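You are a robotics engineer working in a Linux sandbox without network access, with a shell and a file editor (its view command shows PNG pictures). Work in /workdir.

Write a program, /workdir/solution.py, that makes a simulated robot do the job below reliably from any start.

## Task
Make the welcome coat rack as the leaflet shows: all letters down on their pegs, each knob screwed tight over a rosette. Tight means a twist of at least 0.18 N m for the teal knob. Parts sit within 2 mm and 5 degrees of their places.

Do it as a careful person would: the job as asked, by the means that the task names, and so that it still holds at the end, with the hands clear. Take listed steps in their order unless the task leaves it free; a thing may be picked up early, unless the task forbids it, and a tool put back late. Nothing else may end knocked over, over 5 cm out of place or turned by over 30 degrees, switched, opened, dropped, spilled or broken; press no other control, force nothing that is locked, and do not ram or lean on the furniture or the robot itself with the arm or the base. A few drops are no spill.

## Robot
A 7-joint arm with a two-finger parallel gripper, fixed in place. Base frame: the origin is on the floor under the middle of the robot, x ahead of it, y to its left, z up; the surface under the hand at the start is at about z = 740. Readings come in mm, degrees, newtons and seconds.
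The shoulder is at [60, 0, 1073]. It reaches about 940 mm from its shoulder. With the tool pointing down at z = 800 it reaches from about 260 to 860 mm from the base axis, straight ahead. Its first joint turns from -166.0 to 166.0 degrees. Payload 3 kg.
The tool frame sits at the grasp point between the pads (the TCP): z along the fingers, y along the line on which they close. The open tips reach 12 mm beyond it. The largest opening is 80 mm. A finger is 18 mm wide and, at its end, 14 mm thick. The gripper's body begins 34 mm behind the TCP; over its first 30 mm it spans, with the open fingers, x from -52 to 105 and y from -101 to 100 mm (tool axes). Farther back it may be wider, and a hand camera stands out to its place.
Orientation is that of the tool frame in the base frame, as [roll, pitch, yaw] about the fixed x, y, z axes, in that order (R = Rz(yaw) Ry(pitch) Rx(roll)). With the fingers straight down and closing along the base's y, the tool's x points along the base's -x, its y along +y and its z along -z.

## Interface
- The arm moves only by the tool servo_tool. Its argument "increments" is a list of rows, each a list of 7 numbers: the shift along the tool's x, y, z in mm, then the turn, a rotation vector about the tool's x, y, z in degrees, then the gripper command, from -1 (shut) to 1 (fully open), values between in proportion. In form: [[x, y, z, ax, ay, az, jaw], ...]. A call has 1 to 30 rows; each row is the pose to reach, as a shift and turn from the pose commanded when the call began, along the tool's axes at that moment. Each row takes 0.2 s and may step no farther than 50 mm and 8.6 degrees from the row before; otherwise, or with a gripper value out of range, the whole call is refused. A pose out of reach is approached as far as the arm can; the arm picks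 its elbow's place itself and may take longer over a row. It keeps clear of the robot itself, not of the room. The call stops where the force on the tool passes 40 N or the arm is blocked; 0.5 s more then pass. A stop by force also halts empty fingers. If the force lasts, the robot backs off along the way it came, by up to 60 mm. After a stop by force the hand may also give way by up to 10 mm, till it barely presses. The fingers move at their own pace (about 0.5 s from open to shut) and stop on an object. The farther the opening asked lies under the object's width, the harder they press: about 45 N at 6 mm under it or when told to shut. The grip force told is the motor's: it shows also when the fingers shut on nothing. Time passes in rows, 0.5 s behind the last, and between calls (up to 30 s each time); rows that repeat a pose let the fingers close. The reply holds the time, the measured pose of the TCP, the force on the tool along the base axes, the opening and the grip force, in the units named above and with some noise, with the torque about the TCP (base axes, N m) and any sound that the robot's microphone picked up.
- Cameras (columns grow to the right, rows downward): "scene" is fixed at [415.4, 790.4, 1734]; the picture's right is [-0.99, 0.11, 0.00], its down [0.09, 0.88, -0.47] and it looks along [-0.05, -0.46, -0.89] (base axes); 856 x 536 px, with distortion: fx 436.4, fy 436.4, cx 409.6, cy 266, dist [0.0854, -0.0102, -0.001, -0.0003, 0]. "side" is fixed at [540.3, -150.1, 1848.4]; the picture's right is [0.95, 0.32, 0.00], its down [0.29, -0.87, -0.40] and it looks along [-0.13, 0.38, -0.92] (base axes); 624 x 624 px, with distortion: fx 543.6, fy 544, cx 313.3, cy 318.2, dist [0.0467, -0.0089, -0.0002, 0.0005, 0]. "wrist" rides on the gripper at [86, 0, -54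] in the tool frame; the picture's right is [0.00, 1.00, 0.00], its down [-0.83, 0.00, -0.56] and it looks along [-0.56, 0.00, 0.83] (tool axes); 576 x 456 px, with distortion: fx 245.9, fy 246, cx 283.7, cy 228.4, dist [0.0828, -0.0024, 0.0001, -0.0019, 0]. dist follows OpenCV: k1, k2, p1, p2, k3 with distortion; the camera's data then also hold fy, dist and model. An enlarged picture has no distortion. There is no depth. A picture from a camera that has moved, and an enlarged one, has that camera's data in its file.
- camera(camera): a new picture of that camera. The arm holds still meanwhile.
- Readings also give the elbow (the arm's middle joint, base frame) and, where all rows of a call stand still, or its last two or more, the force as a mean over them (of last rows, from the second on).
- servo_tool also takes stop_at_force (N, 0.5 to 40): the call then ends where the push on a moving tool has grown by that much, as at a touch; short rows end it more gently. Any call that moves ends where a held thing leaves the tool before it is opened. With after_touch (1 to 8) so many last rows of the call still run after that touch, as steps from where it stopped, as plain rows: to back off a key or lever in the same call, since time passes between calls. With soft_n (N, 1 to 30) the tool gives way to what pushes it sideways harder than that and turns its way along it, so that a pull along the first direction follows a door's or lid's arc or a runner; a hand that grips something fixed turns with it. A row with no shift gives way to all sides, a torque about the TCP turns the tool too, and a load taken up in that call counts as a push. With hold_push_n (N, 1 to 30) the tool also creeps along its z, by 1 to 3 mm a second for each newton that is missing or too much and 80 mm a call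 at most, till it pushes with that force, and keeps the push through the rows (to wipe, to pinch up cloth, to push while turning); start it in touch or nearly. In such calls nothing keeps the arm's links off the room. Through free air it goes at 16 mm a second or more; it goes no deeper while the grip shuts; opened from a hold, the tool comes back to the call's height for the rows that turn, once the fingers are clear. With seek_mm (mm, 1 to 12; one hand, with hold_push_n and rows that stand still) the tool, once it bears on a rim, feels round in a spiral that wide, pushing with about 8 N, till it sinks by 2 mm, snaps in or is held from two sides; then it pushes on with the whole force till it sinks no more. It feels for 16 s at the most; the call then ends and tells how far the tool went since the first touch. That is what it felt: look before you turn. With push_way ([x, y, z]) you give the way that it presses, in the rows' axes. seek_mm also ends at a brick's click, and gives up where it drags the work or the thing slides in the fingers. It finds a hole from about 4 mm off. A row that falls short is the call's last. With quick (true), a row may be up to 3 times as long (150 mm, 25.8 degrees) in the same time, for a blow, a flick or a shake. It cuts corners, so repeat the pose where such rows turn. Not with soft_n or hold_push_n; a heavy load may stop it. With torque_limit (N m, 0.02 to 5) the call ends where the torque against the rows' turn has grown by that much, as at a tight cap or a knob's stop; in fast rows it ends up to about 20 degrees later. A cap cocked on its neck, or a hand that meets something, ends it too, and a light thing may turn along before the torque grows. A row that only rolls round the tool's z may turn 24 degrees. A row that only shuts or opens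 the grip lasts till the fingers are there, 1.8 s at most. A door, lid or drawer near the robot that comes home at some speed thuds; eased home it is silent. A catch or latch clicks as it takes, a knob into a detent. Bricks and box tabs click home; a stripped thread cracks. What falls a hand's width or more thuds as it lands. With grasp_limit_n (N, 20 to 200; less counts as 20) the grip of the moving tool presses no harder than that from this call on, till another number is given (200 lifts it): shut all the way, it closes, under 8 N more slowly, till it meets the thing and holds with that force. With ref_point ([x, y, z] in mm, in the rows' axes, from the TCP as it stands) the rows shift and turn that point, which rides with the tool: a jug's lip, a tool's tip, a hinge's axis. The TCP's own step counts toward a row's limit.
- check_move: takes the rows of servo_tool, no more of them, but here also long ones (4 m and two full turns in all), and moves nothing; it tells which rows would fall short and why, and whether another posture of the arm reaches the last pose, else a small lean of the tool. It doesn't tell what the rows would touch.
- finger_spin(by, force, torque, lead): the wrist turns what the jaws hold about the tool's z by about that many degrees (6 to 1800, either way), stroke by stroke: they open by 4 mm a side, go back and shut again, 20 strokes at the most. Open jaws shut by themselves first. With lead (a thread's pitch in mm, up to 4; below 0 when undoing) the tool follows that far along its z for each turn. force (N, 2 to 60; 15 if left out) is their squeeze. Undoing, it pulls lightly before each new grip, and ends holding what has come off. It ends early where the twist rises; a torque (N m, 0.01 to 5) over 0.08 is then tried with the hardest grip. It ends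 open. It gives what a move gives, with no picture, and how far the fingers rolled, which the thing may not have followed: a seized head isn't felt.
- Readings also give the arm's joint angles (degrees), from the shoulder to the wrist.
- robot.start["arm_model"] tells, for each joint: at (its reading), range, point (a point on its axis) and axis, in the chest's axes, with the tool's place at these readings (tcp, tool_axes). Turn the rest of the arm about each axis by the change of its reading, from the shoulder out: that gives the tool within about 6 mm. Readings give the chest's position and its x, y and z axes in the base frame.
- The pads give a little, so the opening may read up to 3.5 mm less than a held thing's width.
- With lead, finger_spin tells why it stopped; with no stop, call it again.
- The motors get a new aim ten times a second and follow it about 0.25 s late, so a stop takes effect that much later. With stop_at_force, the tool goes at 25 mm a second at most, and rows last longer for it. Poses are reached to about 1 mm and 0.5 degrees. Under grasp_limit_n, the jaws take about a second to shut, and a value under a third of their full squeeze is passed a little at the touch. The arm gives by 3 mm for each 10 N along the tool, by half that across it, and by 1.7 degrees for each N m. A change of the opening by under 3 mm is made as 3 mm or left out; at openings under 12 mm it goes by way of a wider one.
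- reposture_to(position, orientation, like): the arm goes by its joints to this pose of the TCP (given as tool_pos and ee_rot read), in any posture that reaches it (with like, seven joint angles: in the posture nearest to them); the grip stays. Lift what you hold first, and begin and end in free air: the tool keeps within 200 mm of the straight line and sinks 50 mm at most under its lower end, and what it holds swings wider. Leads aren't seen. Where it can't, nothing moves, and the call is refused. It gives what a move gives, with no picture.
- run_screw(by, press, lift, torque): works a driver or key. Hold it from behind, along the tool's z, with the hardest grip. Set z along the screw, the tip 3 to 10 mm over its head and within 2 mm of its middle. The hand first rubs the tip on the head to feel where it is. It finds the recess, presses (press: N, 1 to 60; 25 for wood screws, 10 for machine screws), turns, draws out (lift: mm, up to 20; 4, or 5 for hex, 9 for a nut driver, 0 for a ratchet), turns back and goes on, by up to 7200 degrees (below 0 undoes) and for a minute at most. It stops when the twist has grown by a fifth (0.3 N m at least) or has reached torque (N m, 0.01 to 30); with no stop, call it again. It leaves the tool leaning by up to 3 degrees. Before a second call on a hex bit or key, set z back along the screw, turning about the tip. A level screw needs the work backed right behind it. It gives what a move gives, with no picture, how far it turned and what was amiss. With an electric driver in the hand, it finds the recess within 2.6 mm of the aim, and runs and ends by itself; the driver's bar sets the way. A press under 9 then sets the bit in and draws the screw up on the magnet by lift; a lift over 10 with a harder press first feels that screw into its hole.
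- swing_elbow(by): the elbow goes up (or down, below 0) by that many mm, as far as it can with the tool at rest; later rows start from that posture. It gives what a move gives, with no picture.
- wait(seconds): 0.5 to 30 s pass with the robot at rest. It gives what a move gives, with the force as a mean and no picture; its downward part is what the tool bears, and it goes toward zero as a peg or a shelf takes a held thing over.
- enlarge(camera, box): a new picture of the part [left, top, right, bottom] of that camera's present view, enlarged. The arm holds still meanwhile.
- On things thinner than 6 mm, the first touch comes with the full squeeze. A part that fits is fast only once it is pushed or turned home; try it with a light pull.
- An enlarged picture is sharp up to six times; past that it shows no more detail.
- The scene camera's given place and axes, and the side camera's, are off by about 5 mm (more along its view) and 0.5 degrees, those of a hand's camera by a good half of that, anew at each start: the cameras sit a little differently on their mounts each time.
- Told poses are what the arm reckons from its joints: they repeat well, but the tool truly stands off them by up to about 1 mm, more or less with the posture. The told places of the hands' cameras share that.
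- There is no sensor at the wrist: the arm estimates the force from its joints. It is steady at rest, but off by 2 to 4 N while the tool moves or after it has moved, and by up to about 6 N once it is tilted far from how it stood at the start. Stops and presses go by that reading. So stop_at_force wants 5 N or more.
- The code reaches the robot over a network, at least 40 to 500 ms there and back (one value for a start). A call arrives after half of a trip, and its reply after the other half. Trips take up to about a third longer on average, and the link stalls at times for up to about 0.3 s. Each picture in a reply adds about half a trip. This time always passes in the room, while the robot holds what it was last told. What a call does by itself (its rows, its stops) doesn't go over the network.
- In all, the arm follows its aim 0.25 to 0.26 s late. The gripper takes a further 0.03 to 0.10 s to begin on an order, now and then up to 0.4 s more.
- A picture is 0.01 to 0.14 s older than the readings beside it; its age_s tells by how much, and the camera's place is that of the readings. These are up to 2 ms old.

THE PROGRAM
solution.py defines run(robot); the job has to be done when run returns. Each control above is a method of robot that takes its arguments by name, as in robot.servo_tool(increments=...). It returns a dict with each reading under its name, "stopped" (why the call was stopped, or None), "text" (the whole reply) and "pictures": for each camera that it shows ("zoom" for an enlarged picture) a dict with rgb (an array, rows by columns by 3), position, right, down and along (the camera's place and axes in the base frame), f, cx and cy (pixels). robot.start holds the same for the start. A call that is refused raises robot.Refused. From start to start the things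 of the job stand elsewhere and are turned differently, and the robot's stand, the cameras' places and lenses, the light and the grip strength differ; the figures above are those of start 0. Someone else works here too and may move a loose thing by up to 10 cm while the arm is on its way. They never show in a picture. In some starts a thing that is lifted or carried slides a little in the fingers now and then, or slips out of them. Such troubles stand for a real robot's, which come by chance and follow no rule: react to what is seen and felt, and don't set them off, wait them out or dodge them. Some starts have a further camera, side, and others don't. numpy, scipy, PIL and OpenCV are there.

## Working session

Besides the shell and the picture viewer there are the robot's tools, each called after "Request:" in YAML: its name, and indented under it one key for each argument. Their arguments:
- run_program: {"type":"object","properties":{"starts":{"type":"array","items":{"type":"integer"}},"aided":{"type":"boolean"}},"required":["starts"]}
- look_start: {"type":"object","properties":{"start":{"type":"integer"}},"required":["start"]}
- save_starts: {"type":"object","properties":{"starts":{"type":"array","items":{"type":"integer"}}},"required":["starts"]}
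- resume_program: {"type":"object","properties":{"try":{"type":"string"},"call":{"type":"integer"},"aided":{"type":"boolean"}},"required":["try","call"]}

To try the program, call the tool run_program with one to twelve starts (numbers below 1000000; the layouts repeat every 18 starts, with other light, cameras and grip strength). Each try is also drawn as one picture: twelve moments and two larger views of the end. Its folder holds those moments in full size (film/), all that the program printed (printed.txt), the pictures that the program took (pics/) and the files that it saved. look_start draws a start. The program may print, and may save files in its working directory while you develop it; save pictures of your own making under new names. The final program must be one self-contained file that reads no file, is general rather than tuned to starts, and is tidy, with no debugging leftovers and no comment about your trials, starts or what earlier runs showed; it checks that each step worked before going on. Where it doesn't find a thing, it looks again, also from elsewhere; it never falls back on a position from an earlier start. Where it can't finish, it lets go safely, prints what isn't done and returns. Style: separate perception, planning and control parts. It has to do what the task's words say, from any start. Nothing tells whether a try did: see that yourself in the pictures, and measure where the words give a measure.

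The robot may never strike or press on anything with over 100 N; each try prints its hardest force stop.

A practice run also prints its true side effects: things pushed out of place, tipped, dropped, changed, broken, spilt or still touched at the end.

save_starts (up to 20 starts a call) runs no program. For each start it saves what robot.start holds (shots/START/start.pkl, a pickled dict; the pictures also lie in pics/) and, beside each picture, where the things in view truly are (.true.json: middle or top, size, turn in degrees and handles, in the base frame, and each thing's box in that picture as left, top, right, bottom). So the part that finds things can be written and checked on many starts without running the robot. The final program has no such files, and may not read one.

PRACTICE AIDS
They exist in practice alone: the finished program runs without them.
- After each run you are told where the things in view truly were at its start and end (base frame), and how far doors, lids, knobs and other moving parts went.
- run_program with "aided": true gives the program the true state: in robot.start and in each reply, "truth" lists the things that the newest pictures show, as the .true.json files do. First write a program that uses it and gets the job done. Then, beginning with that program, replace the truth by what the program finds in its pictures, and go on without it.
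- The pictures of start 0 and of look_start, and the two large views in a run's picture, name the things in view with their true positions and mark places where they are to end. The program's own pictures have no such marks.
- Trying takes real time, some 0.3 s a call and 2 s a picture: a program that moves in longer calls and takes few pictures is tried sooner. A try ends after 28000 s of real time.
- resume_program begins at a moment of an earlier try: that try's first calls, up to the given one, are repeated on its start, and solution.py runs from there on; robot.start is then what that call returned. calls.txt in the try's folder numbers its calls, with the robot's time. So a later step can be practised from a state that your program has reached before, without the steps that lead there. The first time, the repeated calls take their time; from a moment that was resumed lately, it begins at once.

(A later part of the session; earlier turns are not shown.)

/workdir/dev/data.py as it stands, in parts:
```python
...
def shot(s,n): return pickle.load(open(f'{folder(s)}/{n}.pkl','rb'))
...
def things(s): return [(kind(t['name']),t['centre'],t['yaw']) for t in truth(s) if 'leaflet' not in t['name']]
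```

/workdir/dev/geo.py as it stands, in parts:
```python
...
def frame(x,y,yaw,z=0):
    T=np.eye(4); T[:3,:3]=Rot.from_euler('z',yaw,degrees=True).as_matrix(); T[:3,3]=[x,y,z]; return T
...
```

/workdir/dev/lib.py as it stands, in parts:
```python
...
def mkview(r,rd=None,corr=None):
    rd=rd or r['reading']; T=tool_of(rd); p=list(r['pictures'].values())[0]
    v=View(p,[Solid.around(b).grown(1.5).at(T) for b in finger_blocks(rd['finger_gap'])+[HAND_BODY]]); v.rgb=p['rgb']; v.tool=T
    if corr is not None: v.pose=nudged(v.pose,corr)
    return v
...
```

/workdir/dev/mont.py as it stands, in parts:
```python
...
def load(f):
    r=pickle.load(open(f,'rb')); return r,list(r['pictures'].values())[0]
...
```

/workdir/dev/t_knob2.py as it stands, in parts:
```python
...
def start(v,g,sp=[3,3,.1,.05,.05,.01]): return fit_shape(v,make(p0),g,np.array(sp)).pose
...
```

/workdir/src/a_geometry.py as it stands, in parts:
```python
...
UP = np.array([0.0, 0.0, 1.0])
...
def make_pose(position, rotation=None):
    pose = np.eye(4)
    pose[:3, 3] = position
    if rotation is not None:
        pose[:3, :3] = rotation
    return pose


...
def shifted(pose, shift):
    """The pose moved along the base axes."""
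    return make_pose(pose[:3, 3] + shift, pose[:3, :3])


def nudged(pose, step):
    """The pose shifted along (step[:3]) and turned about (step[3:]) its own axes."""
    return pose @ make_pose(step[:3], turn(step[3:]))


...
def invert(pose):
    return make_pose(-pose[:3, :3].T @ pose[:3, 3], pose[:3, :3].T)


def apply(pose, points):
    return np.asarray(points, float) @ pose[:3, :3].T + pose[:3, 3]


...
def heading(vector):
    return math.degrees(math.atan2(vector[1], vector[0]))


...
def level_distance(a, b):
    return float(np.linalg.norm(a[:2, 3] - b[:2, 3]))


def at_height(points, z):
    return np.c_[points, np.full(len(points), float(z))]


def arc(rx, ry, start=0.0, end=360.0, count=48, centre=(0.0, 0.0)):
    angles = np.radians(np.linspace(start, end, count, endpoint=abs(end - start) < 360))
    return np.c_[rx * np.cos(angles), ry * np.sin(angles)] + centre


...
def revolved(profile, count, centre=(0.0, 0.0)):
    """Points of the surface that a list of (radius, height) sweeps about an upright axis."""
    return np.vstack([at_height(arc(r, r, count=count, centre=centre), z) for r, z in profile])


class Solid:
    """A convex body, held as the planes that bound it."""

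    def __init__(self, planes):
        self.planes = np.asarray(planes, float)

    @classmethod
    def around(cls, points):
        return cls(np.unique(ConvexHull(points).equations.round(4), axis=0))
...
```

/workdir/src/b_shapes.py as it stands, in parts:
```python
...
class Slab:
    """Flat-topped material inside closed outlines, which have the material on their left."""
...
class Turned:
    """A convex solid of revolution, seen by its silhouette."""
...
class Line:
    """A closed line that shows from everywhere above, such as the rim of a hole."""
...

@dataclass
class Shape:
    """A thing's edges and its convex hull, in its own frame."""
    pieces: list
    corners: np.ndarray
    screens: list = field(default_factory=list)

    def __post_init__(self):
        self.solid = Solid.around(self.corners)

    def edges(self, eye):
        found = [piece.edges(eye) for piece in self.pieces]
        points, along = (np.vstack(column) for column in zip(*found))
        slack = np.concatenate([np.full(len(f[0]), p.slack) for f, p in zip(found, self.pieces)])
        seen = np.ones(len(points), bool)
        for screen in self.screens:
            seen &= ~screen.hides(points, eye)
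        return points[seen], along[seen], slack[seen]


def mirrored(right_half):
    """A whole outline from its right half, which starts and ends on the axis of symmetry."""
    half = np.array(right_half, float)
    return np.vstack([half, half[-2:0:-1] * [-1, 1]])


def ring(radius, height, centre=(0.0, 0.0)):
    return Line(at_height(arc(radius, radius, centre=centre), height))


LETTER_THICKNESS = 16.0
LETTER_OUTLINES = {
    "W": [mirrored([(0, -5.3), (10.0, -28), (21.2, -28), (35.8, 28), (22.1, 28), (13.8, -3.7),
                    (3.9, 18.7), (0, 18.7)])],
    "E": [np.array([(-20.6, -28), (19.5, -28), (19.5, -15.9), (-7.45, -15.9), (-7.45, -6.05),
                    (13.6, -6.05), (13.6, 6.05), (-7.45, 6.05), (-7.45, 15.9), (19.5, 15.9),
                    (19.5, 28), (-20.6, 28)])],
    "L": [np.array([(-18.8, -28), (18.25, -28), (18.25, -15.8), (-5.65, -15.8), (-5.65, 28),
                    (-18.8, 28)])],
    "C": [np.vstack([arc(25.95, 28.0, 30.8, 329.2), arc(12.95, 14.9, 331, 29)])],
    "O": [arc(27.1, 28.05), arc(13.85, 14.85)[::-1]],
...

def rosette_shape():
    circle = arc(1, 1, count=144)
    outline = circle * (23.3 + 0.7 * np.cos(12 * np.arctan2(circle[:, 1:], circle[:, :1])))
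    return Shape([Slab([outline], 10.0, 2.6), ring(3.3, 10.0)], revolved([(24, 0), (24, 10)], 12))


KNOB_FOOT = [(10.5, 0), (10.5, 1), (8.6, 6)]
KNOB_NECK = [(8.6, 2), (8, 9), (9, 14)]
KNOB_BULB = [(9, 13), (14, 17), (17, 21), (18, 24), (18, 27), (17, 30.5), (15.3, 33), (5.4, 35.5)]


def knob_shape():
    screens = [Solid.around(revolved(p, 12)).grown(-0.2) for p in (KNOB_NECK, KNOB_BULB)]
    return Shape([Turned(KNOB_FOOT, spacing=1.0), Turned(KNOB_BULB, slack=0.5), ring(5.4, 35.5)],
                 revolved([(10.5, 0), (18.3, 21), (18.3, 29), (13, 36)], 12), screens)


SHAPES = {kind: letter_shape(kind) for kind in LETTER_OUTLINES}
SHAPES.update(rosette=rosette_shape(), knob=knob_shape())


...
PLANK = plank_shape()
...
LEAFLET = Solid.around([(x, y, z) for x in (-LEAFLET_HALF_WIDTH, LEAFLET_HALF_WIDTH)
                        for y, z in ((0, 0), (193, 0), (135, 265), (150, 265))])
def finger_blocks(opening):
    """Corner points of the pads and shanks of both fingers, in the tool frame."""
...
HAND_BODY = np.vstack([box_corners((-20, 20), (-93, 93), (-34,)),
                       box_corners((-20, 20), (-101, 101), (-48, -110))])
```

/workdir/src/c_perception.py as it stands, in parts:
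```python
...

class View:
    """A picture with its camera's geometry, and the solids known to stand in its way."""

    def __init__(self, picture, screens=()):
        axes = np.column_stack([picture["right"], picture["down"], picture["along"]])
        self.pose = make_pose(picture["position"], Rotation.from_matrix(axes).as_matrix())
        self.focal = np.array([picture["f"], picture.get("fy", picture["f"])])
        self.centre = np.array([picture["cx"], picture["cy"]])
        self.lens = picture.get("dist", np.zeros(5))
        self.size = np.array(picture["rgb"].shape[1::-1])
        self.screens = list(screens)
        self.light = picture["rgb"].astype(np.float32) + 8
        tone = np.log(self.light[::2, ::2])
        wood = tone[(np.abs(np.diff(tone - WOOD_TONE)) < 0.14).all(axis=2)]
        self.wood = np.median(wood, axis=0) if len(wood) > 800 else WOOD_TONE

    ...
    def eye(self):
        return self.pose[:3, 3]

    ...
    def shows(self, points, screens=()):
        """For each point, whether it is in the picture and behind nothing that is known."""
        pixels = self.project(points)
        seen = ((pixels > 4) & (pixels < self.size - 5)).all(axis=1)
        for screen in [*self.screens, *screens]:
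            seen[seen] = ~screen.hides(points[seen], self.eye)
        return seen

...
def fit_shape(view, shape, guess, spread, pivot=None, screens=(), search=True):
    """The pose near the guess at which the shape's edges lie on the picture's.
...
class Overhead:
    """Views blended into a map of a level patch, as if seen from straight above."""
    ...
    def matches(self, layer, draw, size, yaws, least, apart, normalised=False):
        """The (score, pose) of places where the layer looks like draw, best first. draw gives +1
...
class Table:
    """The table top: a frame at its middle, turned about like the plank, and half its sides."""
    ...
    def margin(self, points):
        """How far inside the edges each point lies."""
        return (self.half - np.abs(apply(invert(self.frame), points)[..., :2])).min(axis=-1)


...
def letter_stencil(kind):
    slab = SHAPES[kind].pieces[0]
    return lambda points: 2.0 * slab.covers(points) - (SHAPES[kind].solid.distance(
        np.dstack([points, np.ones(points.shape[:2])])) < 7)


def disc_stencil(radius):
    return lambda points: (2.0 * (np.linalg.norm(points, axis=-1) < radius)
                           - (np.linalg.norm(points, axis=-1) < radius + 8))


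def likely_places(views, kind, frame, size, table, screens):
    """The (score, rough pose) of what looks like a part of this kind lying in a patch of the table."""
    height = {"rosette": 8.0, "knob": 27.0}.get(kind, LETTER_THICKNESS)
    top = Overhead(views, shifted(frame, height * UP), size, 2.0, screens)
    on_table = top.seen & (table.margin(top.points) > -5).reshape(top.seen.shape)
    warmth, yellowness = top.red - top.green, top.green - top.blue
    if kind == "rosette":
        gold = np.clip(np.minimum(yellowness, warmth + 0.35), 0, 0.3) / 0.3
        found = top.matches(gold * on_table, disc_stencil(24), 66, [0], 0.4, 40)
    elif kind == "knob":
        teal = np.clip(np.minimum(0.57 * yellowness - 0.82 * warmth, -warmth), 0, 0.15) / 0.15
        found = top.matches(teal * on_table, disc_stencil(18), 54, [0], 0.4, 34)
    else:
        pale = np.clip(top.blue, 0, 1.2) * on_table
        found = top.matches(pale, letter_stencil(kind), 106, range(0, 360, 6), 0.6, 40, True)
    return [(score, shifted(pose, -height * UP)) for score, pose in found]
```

View /tmp/m.png

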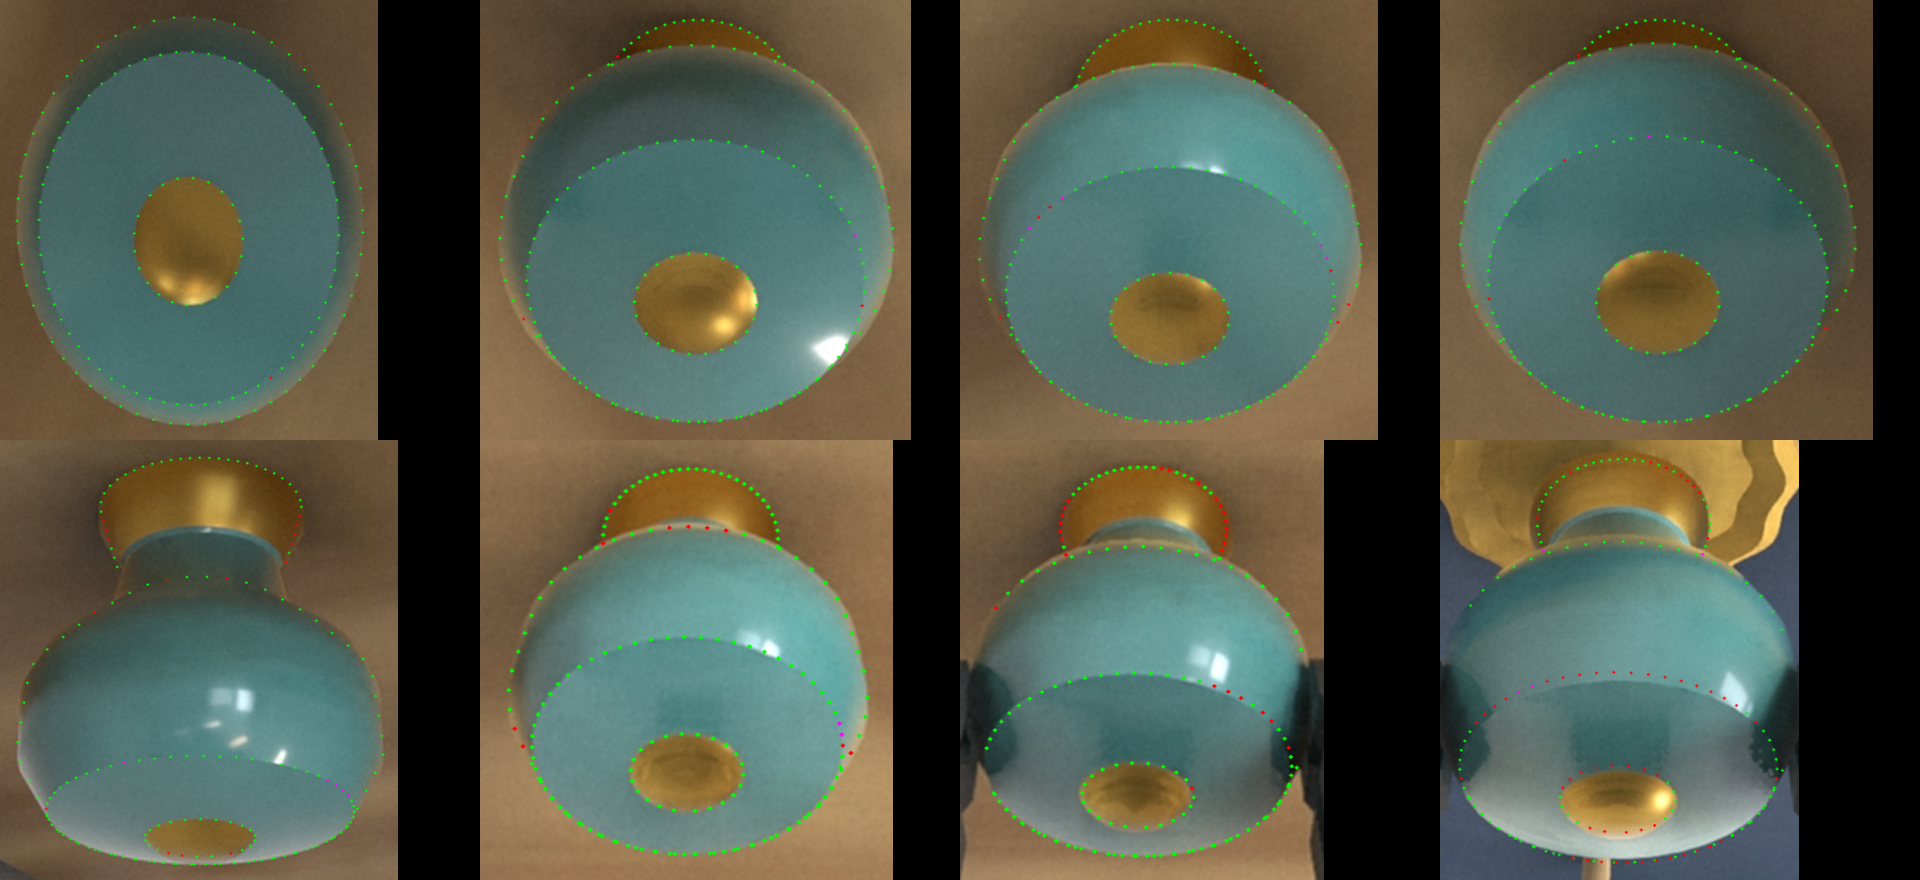

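```bash
cd /workdir; python3 - <<'E'
import re
def sub(f,a,b):
    s=open(f).read(); assert s.count(a)==1,(f,a,s.count(a)); open(f,'w').write(s.replace(a,b))
g='src/a_geometry.py'
s=open(g).read()
s=s[:s.index('class Solid:')]+'''@dataclass
class Solid:
    """A convex body: its corners, the planes that bound it, and a margin all round."""
    corners: np.ndarray
    planes: np.ndarray
    margin: float = 0.0

    @classmethod
    def around(cls, points):
        hull = ConvexHull(points)
        return cls(hull.points[hull.vertices], np.unique(hull.equations.round(4), axis=0))

    def at(self, pose):
        return Solid(apply(pose, self.corners), self.planes @ invert(pose), self.margin)

    def grown(self, margin):
        return Solid(self.corners, self.planes, self.margin + margin)

    def heights(self, points):
        return points @ self.planes[:, :3].T + self.planes[:, 3] - self.margin

    def distance(self, points):
        """A lower bound of each point's distance from the body; negative inside it."""
        return self.heights(points).max(axis=-1)

    def hides(self, points, eye):
        """For each point, whether the body lies between it and the eye."""
        near, far = self.heights(points), self.heights(eye)
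        with np.errstate(divide="ignore", invalid="ignore"):
            crossing = near / (near - far)
        enter = np.where(near > 0, np.where(far > 0, np.inf, crossing), 0).max(axis=1)
        leave = np.where((near <= 0) & (far > 0), crossing, 1).min(axis=1)
        return enter < leave


class Cluster:
    """Several solids, stacked so that distances to them are quick to find."""

    def __init__(self, solids):
        self.corners = np.vstack([solid.corners for solid in solids])
        self.planes = np.vstack([solid.planes for solid in solids])
        self.margins = np.array([solid.margin for solid in solids])
        self.first_corners = np.cumsum([0] + [len(solid.corners) for solid in solids[:-1]])
        self.first_planes = np.cumsum([0] + [len(solid.planes) for solid in solids[:-1]])

    def separations(self, other, pose):
        heights = apply(pose, other.corners) @ self.planes[:, :3].T + self.planes[:, 3]
        return np.maximum.reduceat(np.minimum.reduceat(heights, other.first_corners), self.first_planes, 1)

    def clearance(self, other, pose):
        """A lower bound of the distance to another cluster that stands at this pose."""
        gaps = np.maximum(self.separations(other, pose), other.separations(self, invert(pose)).T)
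        return float((gaps - self.margins - other.margins[:, None]).min())
'''
open(g,'w').write(s)
b='src/b_shapes.py'
s=open(b).read()
i,j=s.index('def rosette_shape'),s.index('SHAPES = {')
s=s[:i]+'''def rosette_shape():
    circle = arc(1, 1, count=144)
    scallop = circle * (1 + 0.029 * np.cos(12 * np.arctan2(circle[:, 1:], circle[:, :1])))
    creases = [Line(at_height(radius * scallop, z), spacing=3.0) for radius, z in ((21.16, 10), (17.12, 8.45))]
    return Shape([Slab([23.7 * scallop], 8.0, 0.0, bottom=0.85, crease=True), *creases, ring(3.34, 10.0)],
                 revolved([(24.4, 0), (24.4, 10)], 12))


KNOB_FOOT = [(10.55, 0), (8.9, 6)]
KNOB_NECK = [(8.6, 2), (8, 9), (9, 14)]
KNOB_BULB = [(8.8, 12.5), (12.9, 15.9), (17.3, 20.5), (18.05, 27.7), (15, 34), (5.35, 36.5)]


def knob_shape():
    screens = [Solid.around(revolved(p, 12)).grown(-0.2) for p in (KNOB_NECK, KNOB_BULB)]
    return Shape([Turned(KNOB_FOOT, spacing=1.0), Turned(KNOB_BULB, slack=0.5), ring(15, 34), ring(5.35, 36.5)],
                 revolved([(11, 0), (18.7, 21), (18.7, 29), (13, 37)], 8), screens)


'''+s[j:]
open(b,'w').write(s)
p='src/c_perception.py'
sub(p,'''    def __init__(self, picture, screens=()):
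        axes = np.column_stack([picture["right"], picture["down"], picture["along"]])
        self.pose = make_pose(picture["position"], Rotation.from_matrix(axes).as_matrix())
''','''    def __init__(self, picture, pose=None, screens=()):
        self.pose = told_pose(picture) if pose is None else pose
''')
sub(p,'''class View:''','''def told_pose(picture):
    axes = np.column_stack([picture["right"], picture["down"], picture["along"]])
    return make_pose(picture["position"], Rotation.from_matrix(axes).as_matrix())


class View:''')
s=open(p).read()
s=s[:s.index('def likely_places')]+'''def likely_places(views, table, screens):
    """The (score, kind, rough pose) of all that looks like a part lying on the table."""
    def overhead(height):
        top = Overhead(views, shifted(table.frame, height * UP), 2 * table.half + 60, 2.0, screens)
        return top, top.seen & (table.margin(top.points) > -5).reshape(top.seen.shape)

    top, valid = overhead(LETTER_THICKNESS)
    pale = np.clip(top.blue, 0, 1.2) * valid
    found = {kind: top.matches(pale, letter_stencil(kind), 106, range(0, 360, 6), 0.6, 40, True)
             for kind in LETTER_OUTLINES}
    top, valid = overhead(8.0)
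    gold = np.clip(np.minimum(top.green - top.blue, top.red - top.green + 0.35), 0, 0.3) / 0.3
    found["rosette"] = top.matches(gold * valid, disc_stencil(24), 66, [0], 0.4, 40)
    top, valid = overhead(27.0)
    warmth, yellowness = top.red - top.green, top.green - top.blue
    teal = np.clip(np.minimum(0.57 * yellowness - 0.82 * warmth, -warmth), 0, 0.15) / 0.15
    found["knob"] = top.matches(teal * valid, disc_stencil(18), 54, [0], 0.4, 34)
    return [(score, kind, shifted(pose, (table.frame[2, 3] - pose[2, 3]) * UP))
            for kind, places in found.items() for score, pose in places]


def clearest_views(views, point, screens):
    """The views that show a point, those with the nearest and steepest look at it first."""
    def worth(view):
        sight = view.eye - point
        return sight[2] / (sight @ sight)

    around = point + at_height(arc(30, 30, count=6), 10)
    return sorted((view for view in views if view.shows(around, screens).sum() >= 4), key=worth, reverse=True)


def lying_spread(kind, shift):
    """The doubt about a part that stands level at a known height."""
    return np.array([shift, shift, 0.1, 0.05, 0.05, {"rosette": 10.0, "knob": 0.0}.get(kind, 4.0)])


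def find_parts(views, table, screens):
    """The (kind, pose) of the parts on the table. Where guesses overlap, the best one stays."""
    guesses = []
    for score, kind, pose in likely_places(views, table, screens):
        fits = [fit_shape(view, SHAPES[kind], pose, lying_spread(kind, 3.0), screens=screens)
                for view in clearest_views(views, pose[:3, 3], screens)[:2]]
        if fits:
            fit = max(fits, key=lambda fit: fit.support)
            guesses.append((score + fit.support, kind, fit.pose, score, fit.support))
    parts = []
    for merit, kind, pose, *more in sorted(guesses, key=lambda guess: -guess[0]):
        if all(level_distance(pose, other[1]) > 35 for other in parts):
            parts.append((kind, pose, more))
    return parts, guesses
'''
open(p,'w').write(s)
sub('dev/lib.py',"""    v=View(p,[Solid.around(b).grown(1.5).at(T) for b in finger_blocks(rd['finger_gap'])+[HAND_BODY]]); v.rgb=p['rgb']; v.tool=T
    if corr is not None: v.pose=nudged(v.pose,corr)""","""    v=View(p,None,[Solid.around(b).grown(1.5).at(T) for b in finger_blocks(rd['finger_gap'])+[HAND_BODY]]); v.rgb=p['rgb']; v.tool=T
    if corr is not None: v.pose=nudged(v.pose,corr) if corr.shape==(6,) else T@corr""")
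E
cd dev; cat t_survey.py; cat > t_parts.py <<'E'
from lib import *
mo=pickle.load(open('mount.pkl','rb')); fu=pickle.load(open('furn.pkl','rb'))
for s in map(int,sys.argv[1:]):
    m,pl=mo[s]; tf,half,leaf=fu[s]; table=Table(tf,half)
    vs=[mkview(shot(s,n),corr=m) for n in 's0 s1 s2 s3 s4 s5 c0'.split()]
    t=time.time(); parts,gs=find_parts(vs,table,[PLANK.solid.at(pl),LEAFLET.at(leaf)]); t=time.time()-t
    tr=[x for x in things(s) if x[0]!='plank']; line=[]
    def match(k,p): 
        d=[(np.hypot(*(np.array(c[:2])-p[:2,3])),y) for kk,c,y in tr if kk==k]; return min(d)
    for k,p,more in parts:
        d,y=match(k,p); line.append(f"{k[0]}:{more[0]:.2f}/{more[1]:.2f}/{d:.0f}"+(f"/{(heading(p[:3,0])-y+90)%180-90:.0f}" if len(k)==1 else ''))
    false=[(round(g[0],2),g[1]) for g in gs if match(g[1],g[2])[0]>12]
    print(s,len(parts),'%.0fs'%t,' '.join(line),'| false',sorted(false)[-3:])
E
(python3 t_parts.py 0 1 2 3 4 5 6 7 8 > /tmp/o1 &  python3 t_parts.py 9 10 11 12 13 14 15 16 17 > /tmp/o2; wait); cat /tmp/o1 /tmp/o2
```

```text
from lib import *
cal=pickle.load(open('calib.pkl','rb')); out={}
for s in (map(int,sys.argv[1:]) if len(sys.argv)>1 else range(18)):
    c,pl=cal[s]; t0=time.time()
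    vs=[mkview(shot(s,f's{i}'),corr=c) for i in range(6)]
    tb=find_table(vs,pl); lf=find_leaflet(vs,pl); t1=time.time()-t0
    L=level_pose(*LEAF[s][:2],740,LEAF[s][2])@level_pose(0,-96.5,0)
    print(s,'table',step_between(pl,tb.frame)[[0,1,5]],tb.half*2,'leaf',step_between(L,lf)[[0,1,5]] if lf is not None else None, step_between(pl,L)[[0,1,5]],'%.1f'%t1)
    out[s]=(tb.frame,tb.half,lf)
    good=[];bad=[];miss=[]
    for k in SHAPES:
        fs=likely_places(vs,k,tb.frame,tb.half*2,tb,[LEAFLET.at(lf).grown(8)])
        tr=[t for t in things(s) if t[0]==k]; hit=set()
        for sc,p in fs:
            d=[np.linalg.norm(p[:2,3]-t[1][:2]) for t in tr]; j=int(np.argmin(d))
            if d[j]<7: good.append(f'{k[0]}{sc:.2f}'); hit.add(j)
            else: bad.append(f'{k[0]}{sc:.2f}')
        miss+=[k]*(len(tr)-len(hit))
    print('   ',*good,'| bad',*bad,'| miss',*miss,'%.1f'%(time.time()-t0))
if len(out)==18: pickle.dump(out,open('furn.pkl','wb'))
0 17 19s E:0.87/0.92/1/0 O:0.87/0.92/1/-1 E:0.85/0.93/1/0 C:0.82/0.94/2/0 M:0.82/0.90/1/-0 W:0.87/0.81/1/1 L:0.83/0.78/0/0 r:0.79/0.77/1 r:0.78/0.74/0 k:0.63/0.82/1 k:0.76/0.67/1 k:0.61/0.78/1 r:0.70/0.67/1 L:0.78/0.28/842/48 L:0.63/0.33/665/48 L:0.65/0.27/399/47 L:0.60/0.28/1015/-37 | false [(np.float64(1.33), 'O'), (np.float64(1.39), 'L'), (np.float64(1.42), 'C')]
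1 19 18s L:0.85/0.89/1/0 M:0.90/0.84/1/-0 O:0.88/0.85/1/0 E:0.87/0.84/1/-0 C:0.87/0.77/3/-1 W:0.80/0.79/1/-0 E:0.80/0.73/2/-0 k:0.69/0.75/1 k:0.73/0.70/0 r:0.75/0.68/1 k:0.81/0.61/1 r:0.75/0.61/2 r:0.71/0.61/1 L:0.60/0.44/223/-13 L:0.68/0.28/814/71 L:0.63/0.30/808/-18 L:0.61/0.29/331/-19 L:0.63/0.21/205/-10 L:0.63/0.21/468/65 | false [(np.float64(1.25), 'C'), (np.float64(1.26), 'O'), (np.float64(1.32), 'L')]
2 13 19s E:0.86/0.93/0/0 E:0.85/0.93/1/0 M:0.83/0.92/0/1 C:0.86/0.87/2/0 W:0.85/0.82/1/0 O:0.85/0.78/1/-16 L:0.79/0.82/1/0 r:0.79/0.72/1 r:0.80/0.71/1 k:0.68/0.81/1 k:0.72/0.74/1 r:0.77/0.60/1 k:0.62/0.73/1 | false [(np.float64(1.33), 'C'), (np.float64(1.34), 'O'), (np.float64(1.36), 'L')]
3 16 19s E:0.90/0.88/0/0 M:0.88/0.88/1/0 E:0.88/0.87/1/-1 W:0.82/0.88/1/-0 C:0.82/0.86/2/-0 L:0.84/0.84/1/-0 O:0.87/0.73/1/1 k:0.69/0.75/1 k:0.69/0.75/1 r:0.75/0.63/0 r:0.70/0.66/0 k:0.62/0.69/1 r:0.61/0.56/0 L:0.83/0.28/791/82 L:0.61/0.48/666/82 L:0.61/0.29/879/-8 | false [(np.float64(1.3), 'C'), (np.float64(1.3), 'O'), (np.float64(1.35), 'L')]
4 14 19s O:0.86/0.95/1/0 E:0.83/0.98/1/-0 L:0.85/0.96/1/-0 W:0.85/0.95/0/-0 C:0.88/0.92/2/0 M:0.84/0.96/1/-0 E:0.85/0.91/1/0 r:0.76/0.77/0 r:0.76/0.76/1 k:0.75/0.73/0 k:0.63/0.82/0 k:0.60/0.78/1 r:0.64/0.62/1 L:0.74/0.25/764/18 | false [(np.float64(1.37), 'L'), (np.float64(1.38), 'C'), (np.float64(1.38), 'L')]
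5 15 18s L:0.84/1.00/0/-0 C:0.87/0.95/2/0 W:0.85/0.96/1/0 E:0.84/0.96/1/0 O:0.86/0.93/1/1 M:0.80/0.95/1/0 E:0.84/0.89/1/0 r:0.81/0.78/1 r:0.77/0.81/0 k:0.74/0.81/1 k:0.76/0.76/0 k:0.76/0.74/1 r:0.66/0.67/1 L:0.67/0.26/565/76 L:0.61/0.25/517/-13 | false [(np.float64(1.32), 'O'), (np.float64(1.38), 'L'), (np.float64(1.39), 'C')]
6 15 18s E:0.85/0.96/1/0 L:0.82/0.98/1/0 W:0.89/0.92/1/-0 E:0.84/0.96/1/-0 C:0.86/0.92/4/-0 M:0.86/0.88/1/-1 O:0.86/0.78/3/35 r:0.74/0.82/1 k:0.71/0.78/2 r:0.72/0.75/2 k:0.62/0.83/2 k:0.58/0.77/2 r:0.65/0.69/2 L:0.61/0.43/323/-3 L:0.60/0.25/232/89 | false [(np.float64(1.32), 'L'), (np.float64(1.37), 'L'), (np.float64(1.39), 'O')]
7 18 18s M:0.88/0.90/1/-0 W:0.89/0.86/1/-0 E:0.86/0.86/1/0 E:0.88/0.78/1/-0 C:0.85/0.76/2/0 L:0.85/0.62/1/0 O:0.80/0.62/1/33 k:0.76/0.62/1 k:0.66/0.71/0 r:0.75/0.60/1 r:0.79/0.56/0 k:0.71/0.63/1 r:0.73/0.58/0 L:0.63/0.56/185/6 L:0.72/0.30/760/87 L:0.61/0.37/933/3 L:0.61/0.30/354/81 L:0.64/0.27/409/-0 | false [(np.float64(1.28), 'O'), (np.float64(1.3), 'L'), (np.float64(1.31), 'L')]
8 15 20s E:0.90/0.89/1/-0 E:0.87/0.91/0/-0 L:0.85/0.92/2/-0 C:0.85/0.89/2/1 O:0.84/0.88/2/2 W:0.90/0.82/1/-1 k:0.76/0.82/1 M:0.88/0.70/1/-0 r:0.77/0.75/1 k:0.67/0.77/1 r:0.66/0.73/1 k:0.70/0.69/1 r:0.74/0.60/1 L:0.61/0.29/164/18 L:0.60/0.26/244/12 | false [(np.float64(1.31), 'C'), (np.float64(1.32), 'O'), (np.float64(1.33), 'L')]
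9 14 19s W:0.90/0.97/1/-0 E:0.86/0.99/0/0 M:0.89/0.97/1/-0 O:0.87/0.92/0/0 E:0.87/0.91/1/-0 L:0.82/0.95/1/-0 C:0.80/0.94/1/0 k:0.80/0.75/1 k:0.70/0.82/1 r:0.75/0.74/1 k:0.61/0.81/1 r:0.66/0.72/1 r:0.67/0.65/2 L:0.62/0.30/964/21 | false [(np.float64(1.38), 'O'), (np.float64(1.39), 'L'), (np.float64(1.39), 'L')]
10 14 17s W:0.85/0.93/1/-0 E:0.84/0.93/2/-1 E:0.85/0.92/1/0 L:0.87/0.89/1/0 O:0.80/0.90/1/-1 C:0.81/0.86/3/-0 M:0.89/0.76/2/-0 r:0.77/0.76/1 r:0.80/0.71/2 k:0.67/0.74/1 k:0.61/0.77/2 r:0.72/0.64/2 k:0.62/0.73/2 L:0.65/0.24/342/-30 | false [(np.float64(1.31), 'C'), (np.float64(1.35), 'O'), (np.float64(1.37), 'L')]
11 16 19s E:0.87/0.95/1/-0 O:0.88/0.88/0/-1 E:0.85/0.89/1/-0 W:0.86/0.87/1/-0 C:0.87/0.84/2/-1 L:0.82/0.87/1/-0 M:0.88/0.71/0/-0 r:0.81/0.76/0 r:0.81/0.68/1 r:0.78/0.70/0 k:0.75/0.70/0 k:0.59/0.75/0 k:0.58/0.75/1 L:0.65/0.53/636/80 L:0.60/0.43/406/-6 L:0.61/0.37/358/77 | false [(np.float64(1.35), 'C'), (np.float64(1.35), 'O'), (np.float64(1.4), 'L')]
12 15 20s M:0.86/0.99/0/-0 C:0.87/0.97/2/-1 E:0.88/0.94/1/-0 L:0.82/0.96/0/0 O:0.87/0.91/1/0 W:0.84/0.84/1/0 E:0.76/0.83/1/0 r:0.77/0.78/1 r:0.72/0.82/0 k:0.70/0.81/1 r:0.74/0.74/1 k:0.63/0.82/1 k:0.61/0.83/0 L:0.76/0.26/747/30 L:0.62/0.34/314/30 | false [(np.float64(1.29), 'L'), (np.float64(1.4), 'O'), (np.float64(1.41), 'C')]
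13 17 19s E:0.89/0.93/0/-0 M:0.85/0.94/1/0 E:0.83/0.91/1/-1 C:0.85/0.88/2/0 W:0.84/0.86/1/0 O:0.89/0.78/1/19 L:0.85/0.74/1/1 r:0.82/0.76/0 k:0.75/0.77/0 k:0.77/0.73/1 k:0.74/0.76/1 r:0.67/0.70/0 r:0.63/0.60/1 L:0.60/0.53/523/-57 L:0.63/0.41/717/-57 L:0.61/0.35/848/34 L:0.63/0.30/361/29 | false [(np.float64(1.25), 'L'), (np.float64(1.37), 'O'), (np.float64(1.38), 'C')]
14 17 18s E:0.85/0.96/1/0 C:0.81/0.90/1/0 W:0.86/0.84/1/0 M:0.88/0.81/1/-0 E:0.85/0.81/1/-0 L:0.82/0.79/2/0 r:0.80/0.76/1 O:0.85/0.66/1/42 k:0.69/0.81/2 r:0.72/0.76/0 k:0.74/0.73/2 r:0.73/0.72/2 k:0.66/0.69/1 L:0.60/0.46/398/86 L:0.78/0.28/929/-89 L:0.62/0.24/650/-89 L:0.61/0.22/291/-88 | false [(np.float64(1.28), 'O'), (np.float64(1.3), 'L'), (np.float64(1.33), 'C')]
15 17 18s E:0.88/0.82/1/0 E:0.88/0.81/1/0 L:0.87/0.79/1/0 M:0.82/0.78/2/-0 O:0.88/0.69/2/-1 W:0.87/0.70/2/-1 C:0.77/0.76/4/0 r:0.78/0.66/2 k:0.79/0.58/1 k:0.70/0.56/2 k:0.63/0.62/3 r:0.80/0.43/1 r:0.72/0.49/3 L:0.64/0.29/786/-40 L:0.62/0.30/881/53 L:0.64/0.27/306/51 L:0.61/0.28/545/-46 | false [(np.float64(1.22), 'L'), (np.float64(1.23), 'C'), (np.float64(1.24), 'L')]
16 16 18s W:0.86/0.93/2/-0 L:0.84/0.95/1/-0 C:0.84/0.93/4/0 O:0.77/0.96/2/-0 E:0.84/0.88/1/-0 M:0.82/0.88/2/1 E:0.76/0.86/3/-0 r:0.70/0.73/2 k:0.60/0.81/1 k:0.70/0.69/1 r:0.74/0.63/2 r:0.63/0.73/2 k:0.58/0.78/1 L:0.68/0.27/846/-44 L:0.62/0.31/314/-44 L:0.61/0.31/996/46 | false [(np.float64(1.3), 'L'), (np.float64(1.36), 'O'), (np.float64(1.39), 'C')]
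17 14 19s M:0.88/0.94/1/0 W:0.85/0.94/2/0 E:0.84/0.95/1/-0 O:0.85/0.93/1/1 C:0.86/0.92/2/0 E:0.83/0.92/1/0 L:0.88/0.84/0/-0 k:0.72/0.83/2 k:0.70/0.80/1 k:0.68/0.77/1 r:0.75/0.70/1 r:0.69/0.73/0 r:0.82/0.58/1 L:0.75/0.29/788/38 | false [(np.float64(1.33), 'O'), (np.float64(1.34), 'L'), (np.float64(1.36), 'L')]
```

```bash
cd /workdir; python3 - <<'E'
import pickle,numpy as np
for s in range(18):
    r=pickle.load(open(f'shots/{s}/start.pkl','rb')); m=r['arm_model']
    if s==0: print({k:(v if k!='pictures' else list(v)) for k,v in r.items() if k not in('text',)})
    print(s,r['chest position'],r['tool_pos'],r['ee_rot'],list(r['pictures']), r['pictures']['wrist']['rgb'].shape, round(r['pictures']['wrist']['f']))
E
grep -l check_move runs/*/solution.py; grep -h -A6 "check_move" runs/*/printed.txt | head -30; grep -rn "check_move" runs/*/calls.txt | head -3
```

```text
{'stopped': None, 'time': 0.0, 'tool_pos': [434.9, 352.1, 991.3], 'ee_rot': [-180.0, 0.0, -179.9], 'ft_force': [0.0, 0.0, 0.0], 'moment': [0.0, 0.0, 0.0], 'finger_gap': 80.0, 'grip_force': 0.1, 'joint angles': [42.5, 0.1, 0.7, 131.0, 0.0, 48.9, 43.1], 'elbow': [120.9, 57.0, 1389.0], 'chest position': [-0.0, -0.0, 1073.1], 'chest axes': [[1.0, 0.0004, 0.0], [-0.0004, 1.0, 0.0], [0.0, 0.0, 1.0]], 'pictures': ['scene', 'wrist', 'side'], 'arm_model': {'at': [42.48, 0.1, 0.69, 131.05, 0.01, 48.89, 43.13], 'range': [[-164.0, 164.0], [-99.0, 99.0], [-164.0, 164.0], [6.0, 174.0], [-164.0, 164.0], [-33.0, 179.0], [-209.0, 119.0]], 'point': [[60.0, 0.0, 0.0], [60.0, 0.0, 0.0], [60.4, 0.4, 316.0], [120.6, 56.8, 315.9], [371.1, 291.8, 125.3], [371.1, 291.8, 125.3], [435.2, 351.9, 18.3]], 'axis': [[0.0, 0.0, 1.0], [-0.6754, 0.7375, 0.0], [0.0012, 0.0011, 1.0], [-0.6842, 0.7293, 0.0], [0.5492, 0.5152, -0.6579], [-0.6841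, 0.7294, 0.0001], [-0.0005, -0.0003, -1.0]], 'slides': [False, False, False, False, False, False, False], 'tcp': [435.1, 351.9, -81.7], 'tool_axes': [[-1.0, -0.0006, 0.0005], [-0.0006, 1.0, -0.0003], [-0.0005, -0.0003, -1.0]]}}
0 [-0.0, -0.0, 1073.1] [434.9, 352.1, 991.3] [-180.0, 0.0, -179.9] ['scene', 'wrist', 'side'] (456, 576, 3) 246
1 [0.0, 0.1, 1072.9] [467.4, 132.3, 985.5] [-180.0, 0.1, 179.9] ['scene', 'wrist', 'side'] (456, 576, 3) 246
2 [-0.1, -0.2, 1073.1] [552.1, 4.4, 1064.3] [-180.0, 0.0, -180.0] ['scene', 'wrist', 'side'] (456, 576, 3) 246
3 [0.0, -0.1, 1072.8] [309.7, 421.2, 1033.1] [180.0, 0.0, -180.0] ['scene', 'wrist', 'side'] (456, 576, 3) 246
4 [-0.0, 0.2, 1073.0] [462.3, 128.6, 1031.6] [180.0, 0.0, -179.9] ['scene', 'wrist', 'side'] (456, 576, 3) 246
5 [-0.0, -0.2, 1073.0] [392.7, 119.4, 1072.3] [180.0, 0.0, -179.9] ['scene', 'wrist', 'side'] (456, 576, 3) 246
6 [0.0, 0.0, 1073.1] [435.8, 53.1, 1023.0] [-180.0, 0.2, 180.0] ['scene', 'wrist', 'side'] (456, 576, 3) 246
7 [-0.0, 0.1, 1073.2] [210.5, 381.6, 1008.5] [-180.0, 0.0, 180.0] ['scene', 'wrist', 'side'] (456, 576, 3) 246
8 [-0.0, 0.1, 1073.0] [14.7, 507.9, 1072.2] [179.8, -0.1, 180.0] ['scene', 'wrist', 'side'] (456, 576, 3) 246
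9 [-0.0, 0.0, 1073.1] [45.6, 527.0, 1082.4] [180.0, 0.0, -180.0] ['scene', 'wrist', 'side'] (456, 576, 3) 246
10 [0.1, 0.1, 1073.0] [370.2, 313.9, 1007.9] [-179.8, 0.2, -179.9] ['scene', 'wrist', 'side'] (456, 576, 3) 246
11 [0.2, -0.0, 1073.1] [252.3, 337.0, 986.0] [180.0, 0.0, 180.0] ['scene', 'wrist', 'side'] (456, 576, 3) 246
12 [0.1, -0.1, 1072.8] [497.1, 213.6, 1064.8] [180.0, 0.0, -180.0] ['scene', 'wrist', 'side'] (456, 576, 3) 246
13 [-0.0, -0.1, 1073.0] [368.5, 140.6, 1041.8] [180.0, -0.1, -179.9] ['scene', 'wrist', 'side'] (456, 576, 3) 246
14 [0.0, -0.0, 1072.8] [238.4, 422.1, 989.1] [-179.9, 0.1, -180.0] ['scene', 'wrist', 'side'] (456, 576, 3) 246
15 [-0.0, 0.1, 1072.9] [361.3, 324.4, 1036.3] [179.9, 0.1, -180.0] ['scene', 'wrist', 'side'] (456, 576, 3) 246
16 [0.0, 0.0, 1073.0] [462.8, -1.4, 1053.5] [-180.0, 0.1, 179.8] ['scene', 'wrist', 'side'] (456, 576, 3) 246
17 [0.1, -0.0, 1073.1] [118.0, 447.1, 998.9] [179.9, 0.0, 180.0] ['scene', 'wrist', 'side'] (456, 576, 3) 246
runs/002_start6/solution.py
runs/002_start6/calls.txt:13:13 9.1 s check_move
```

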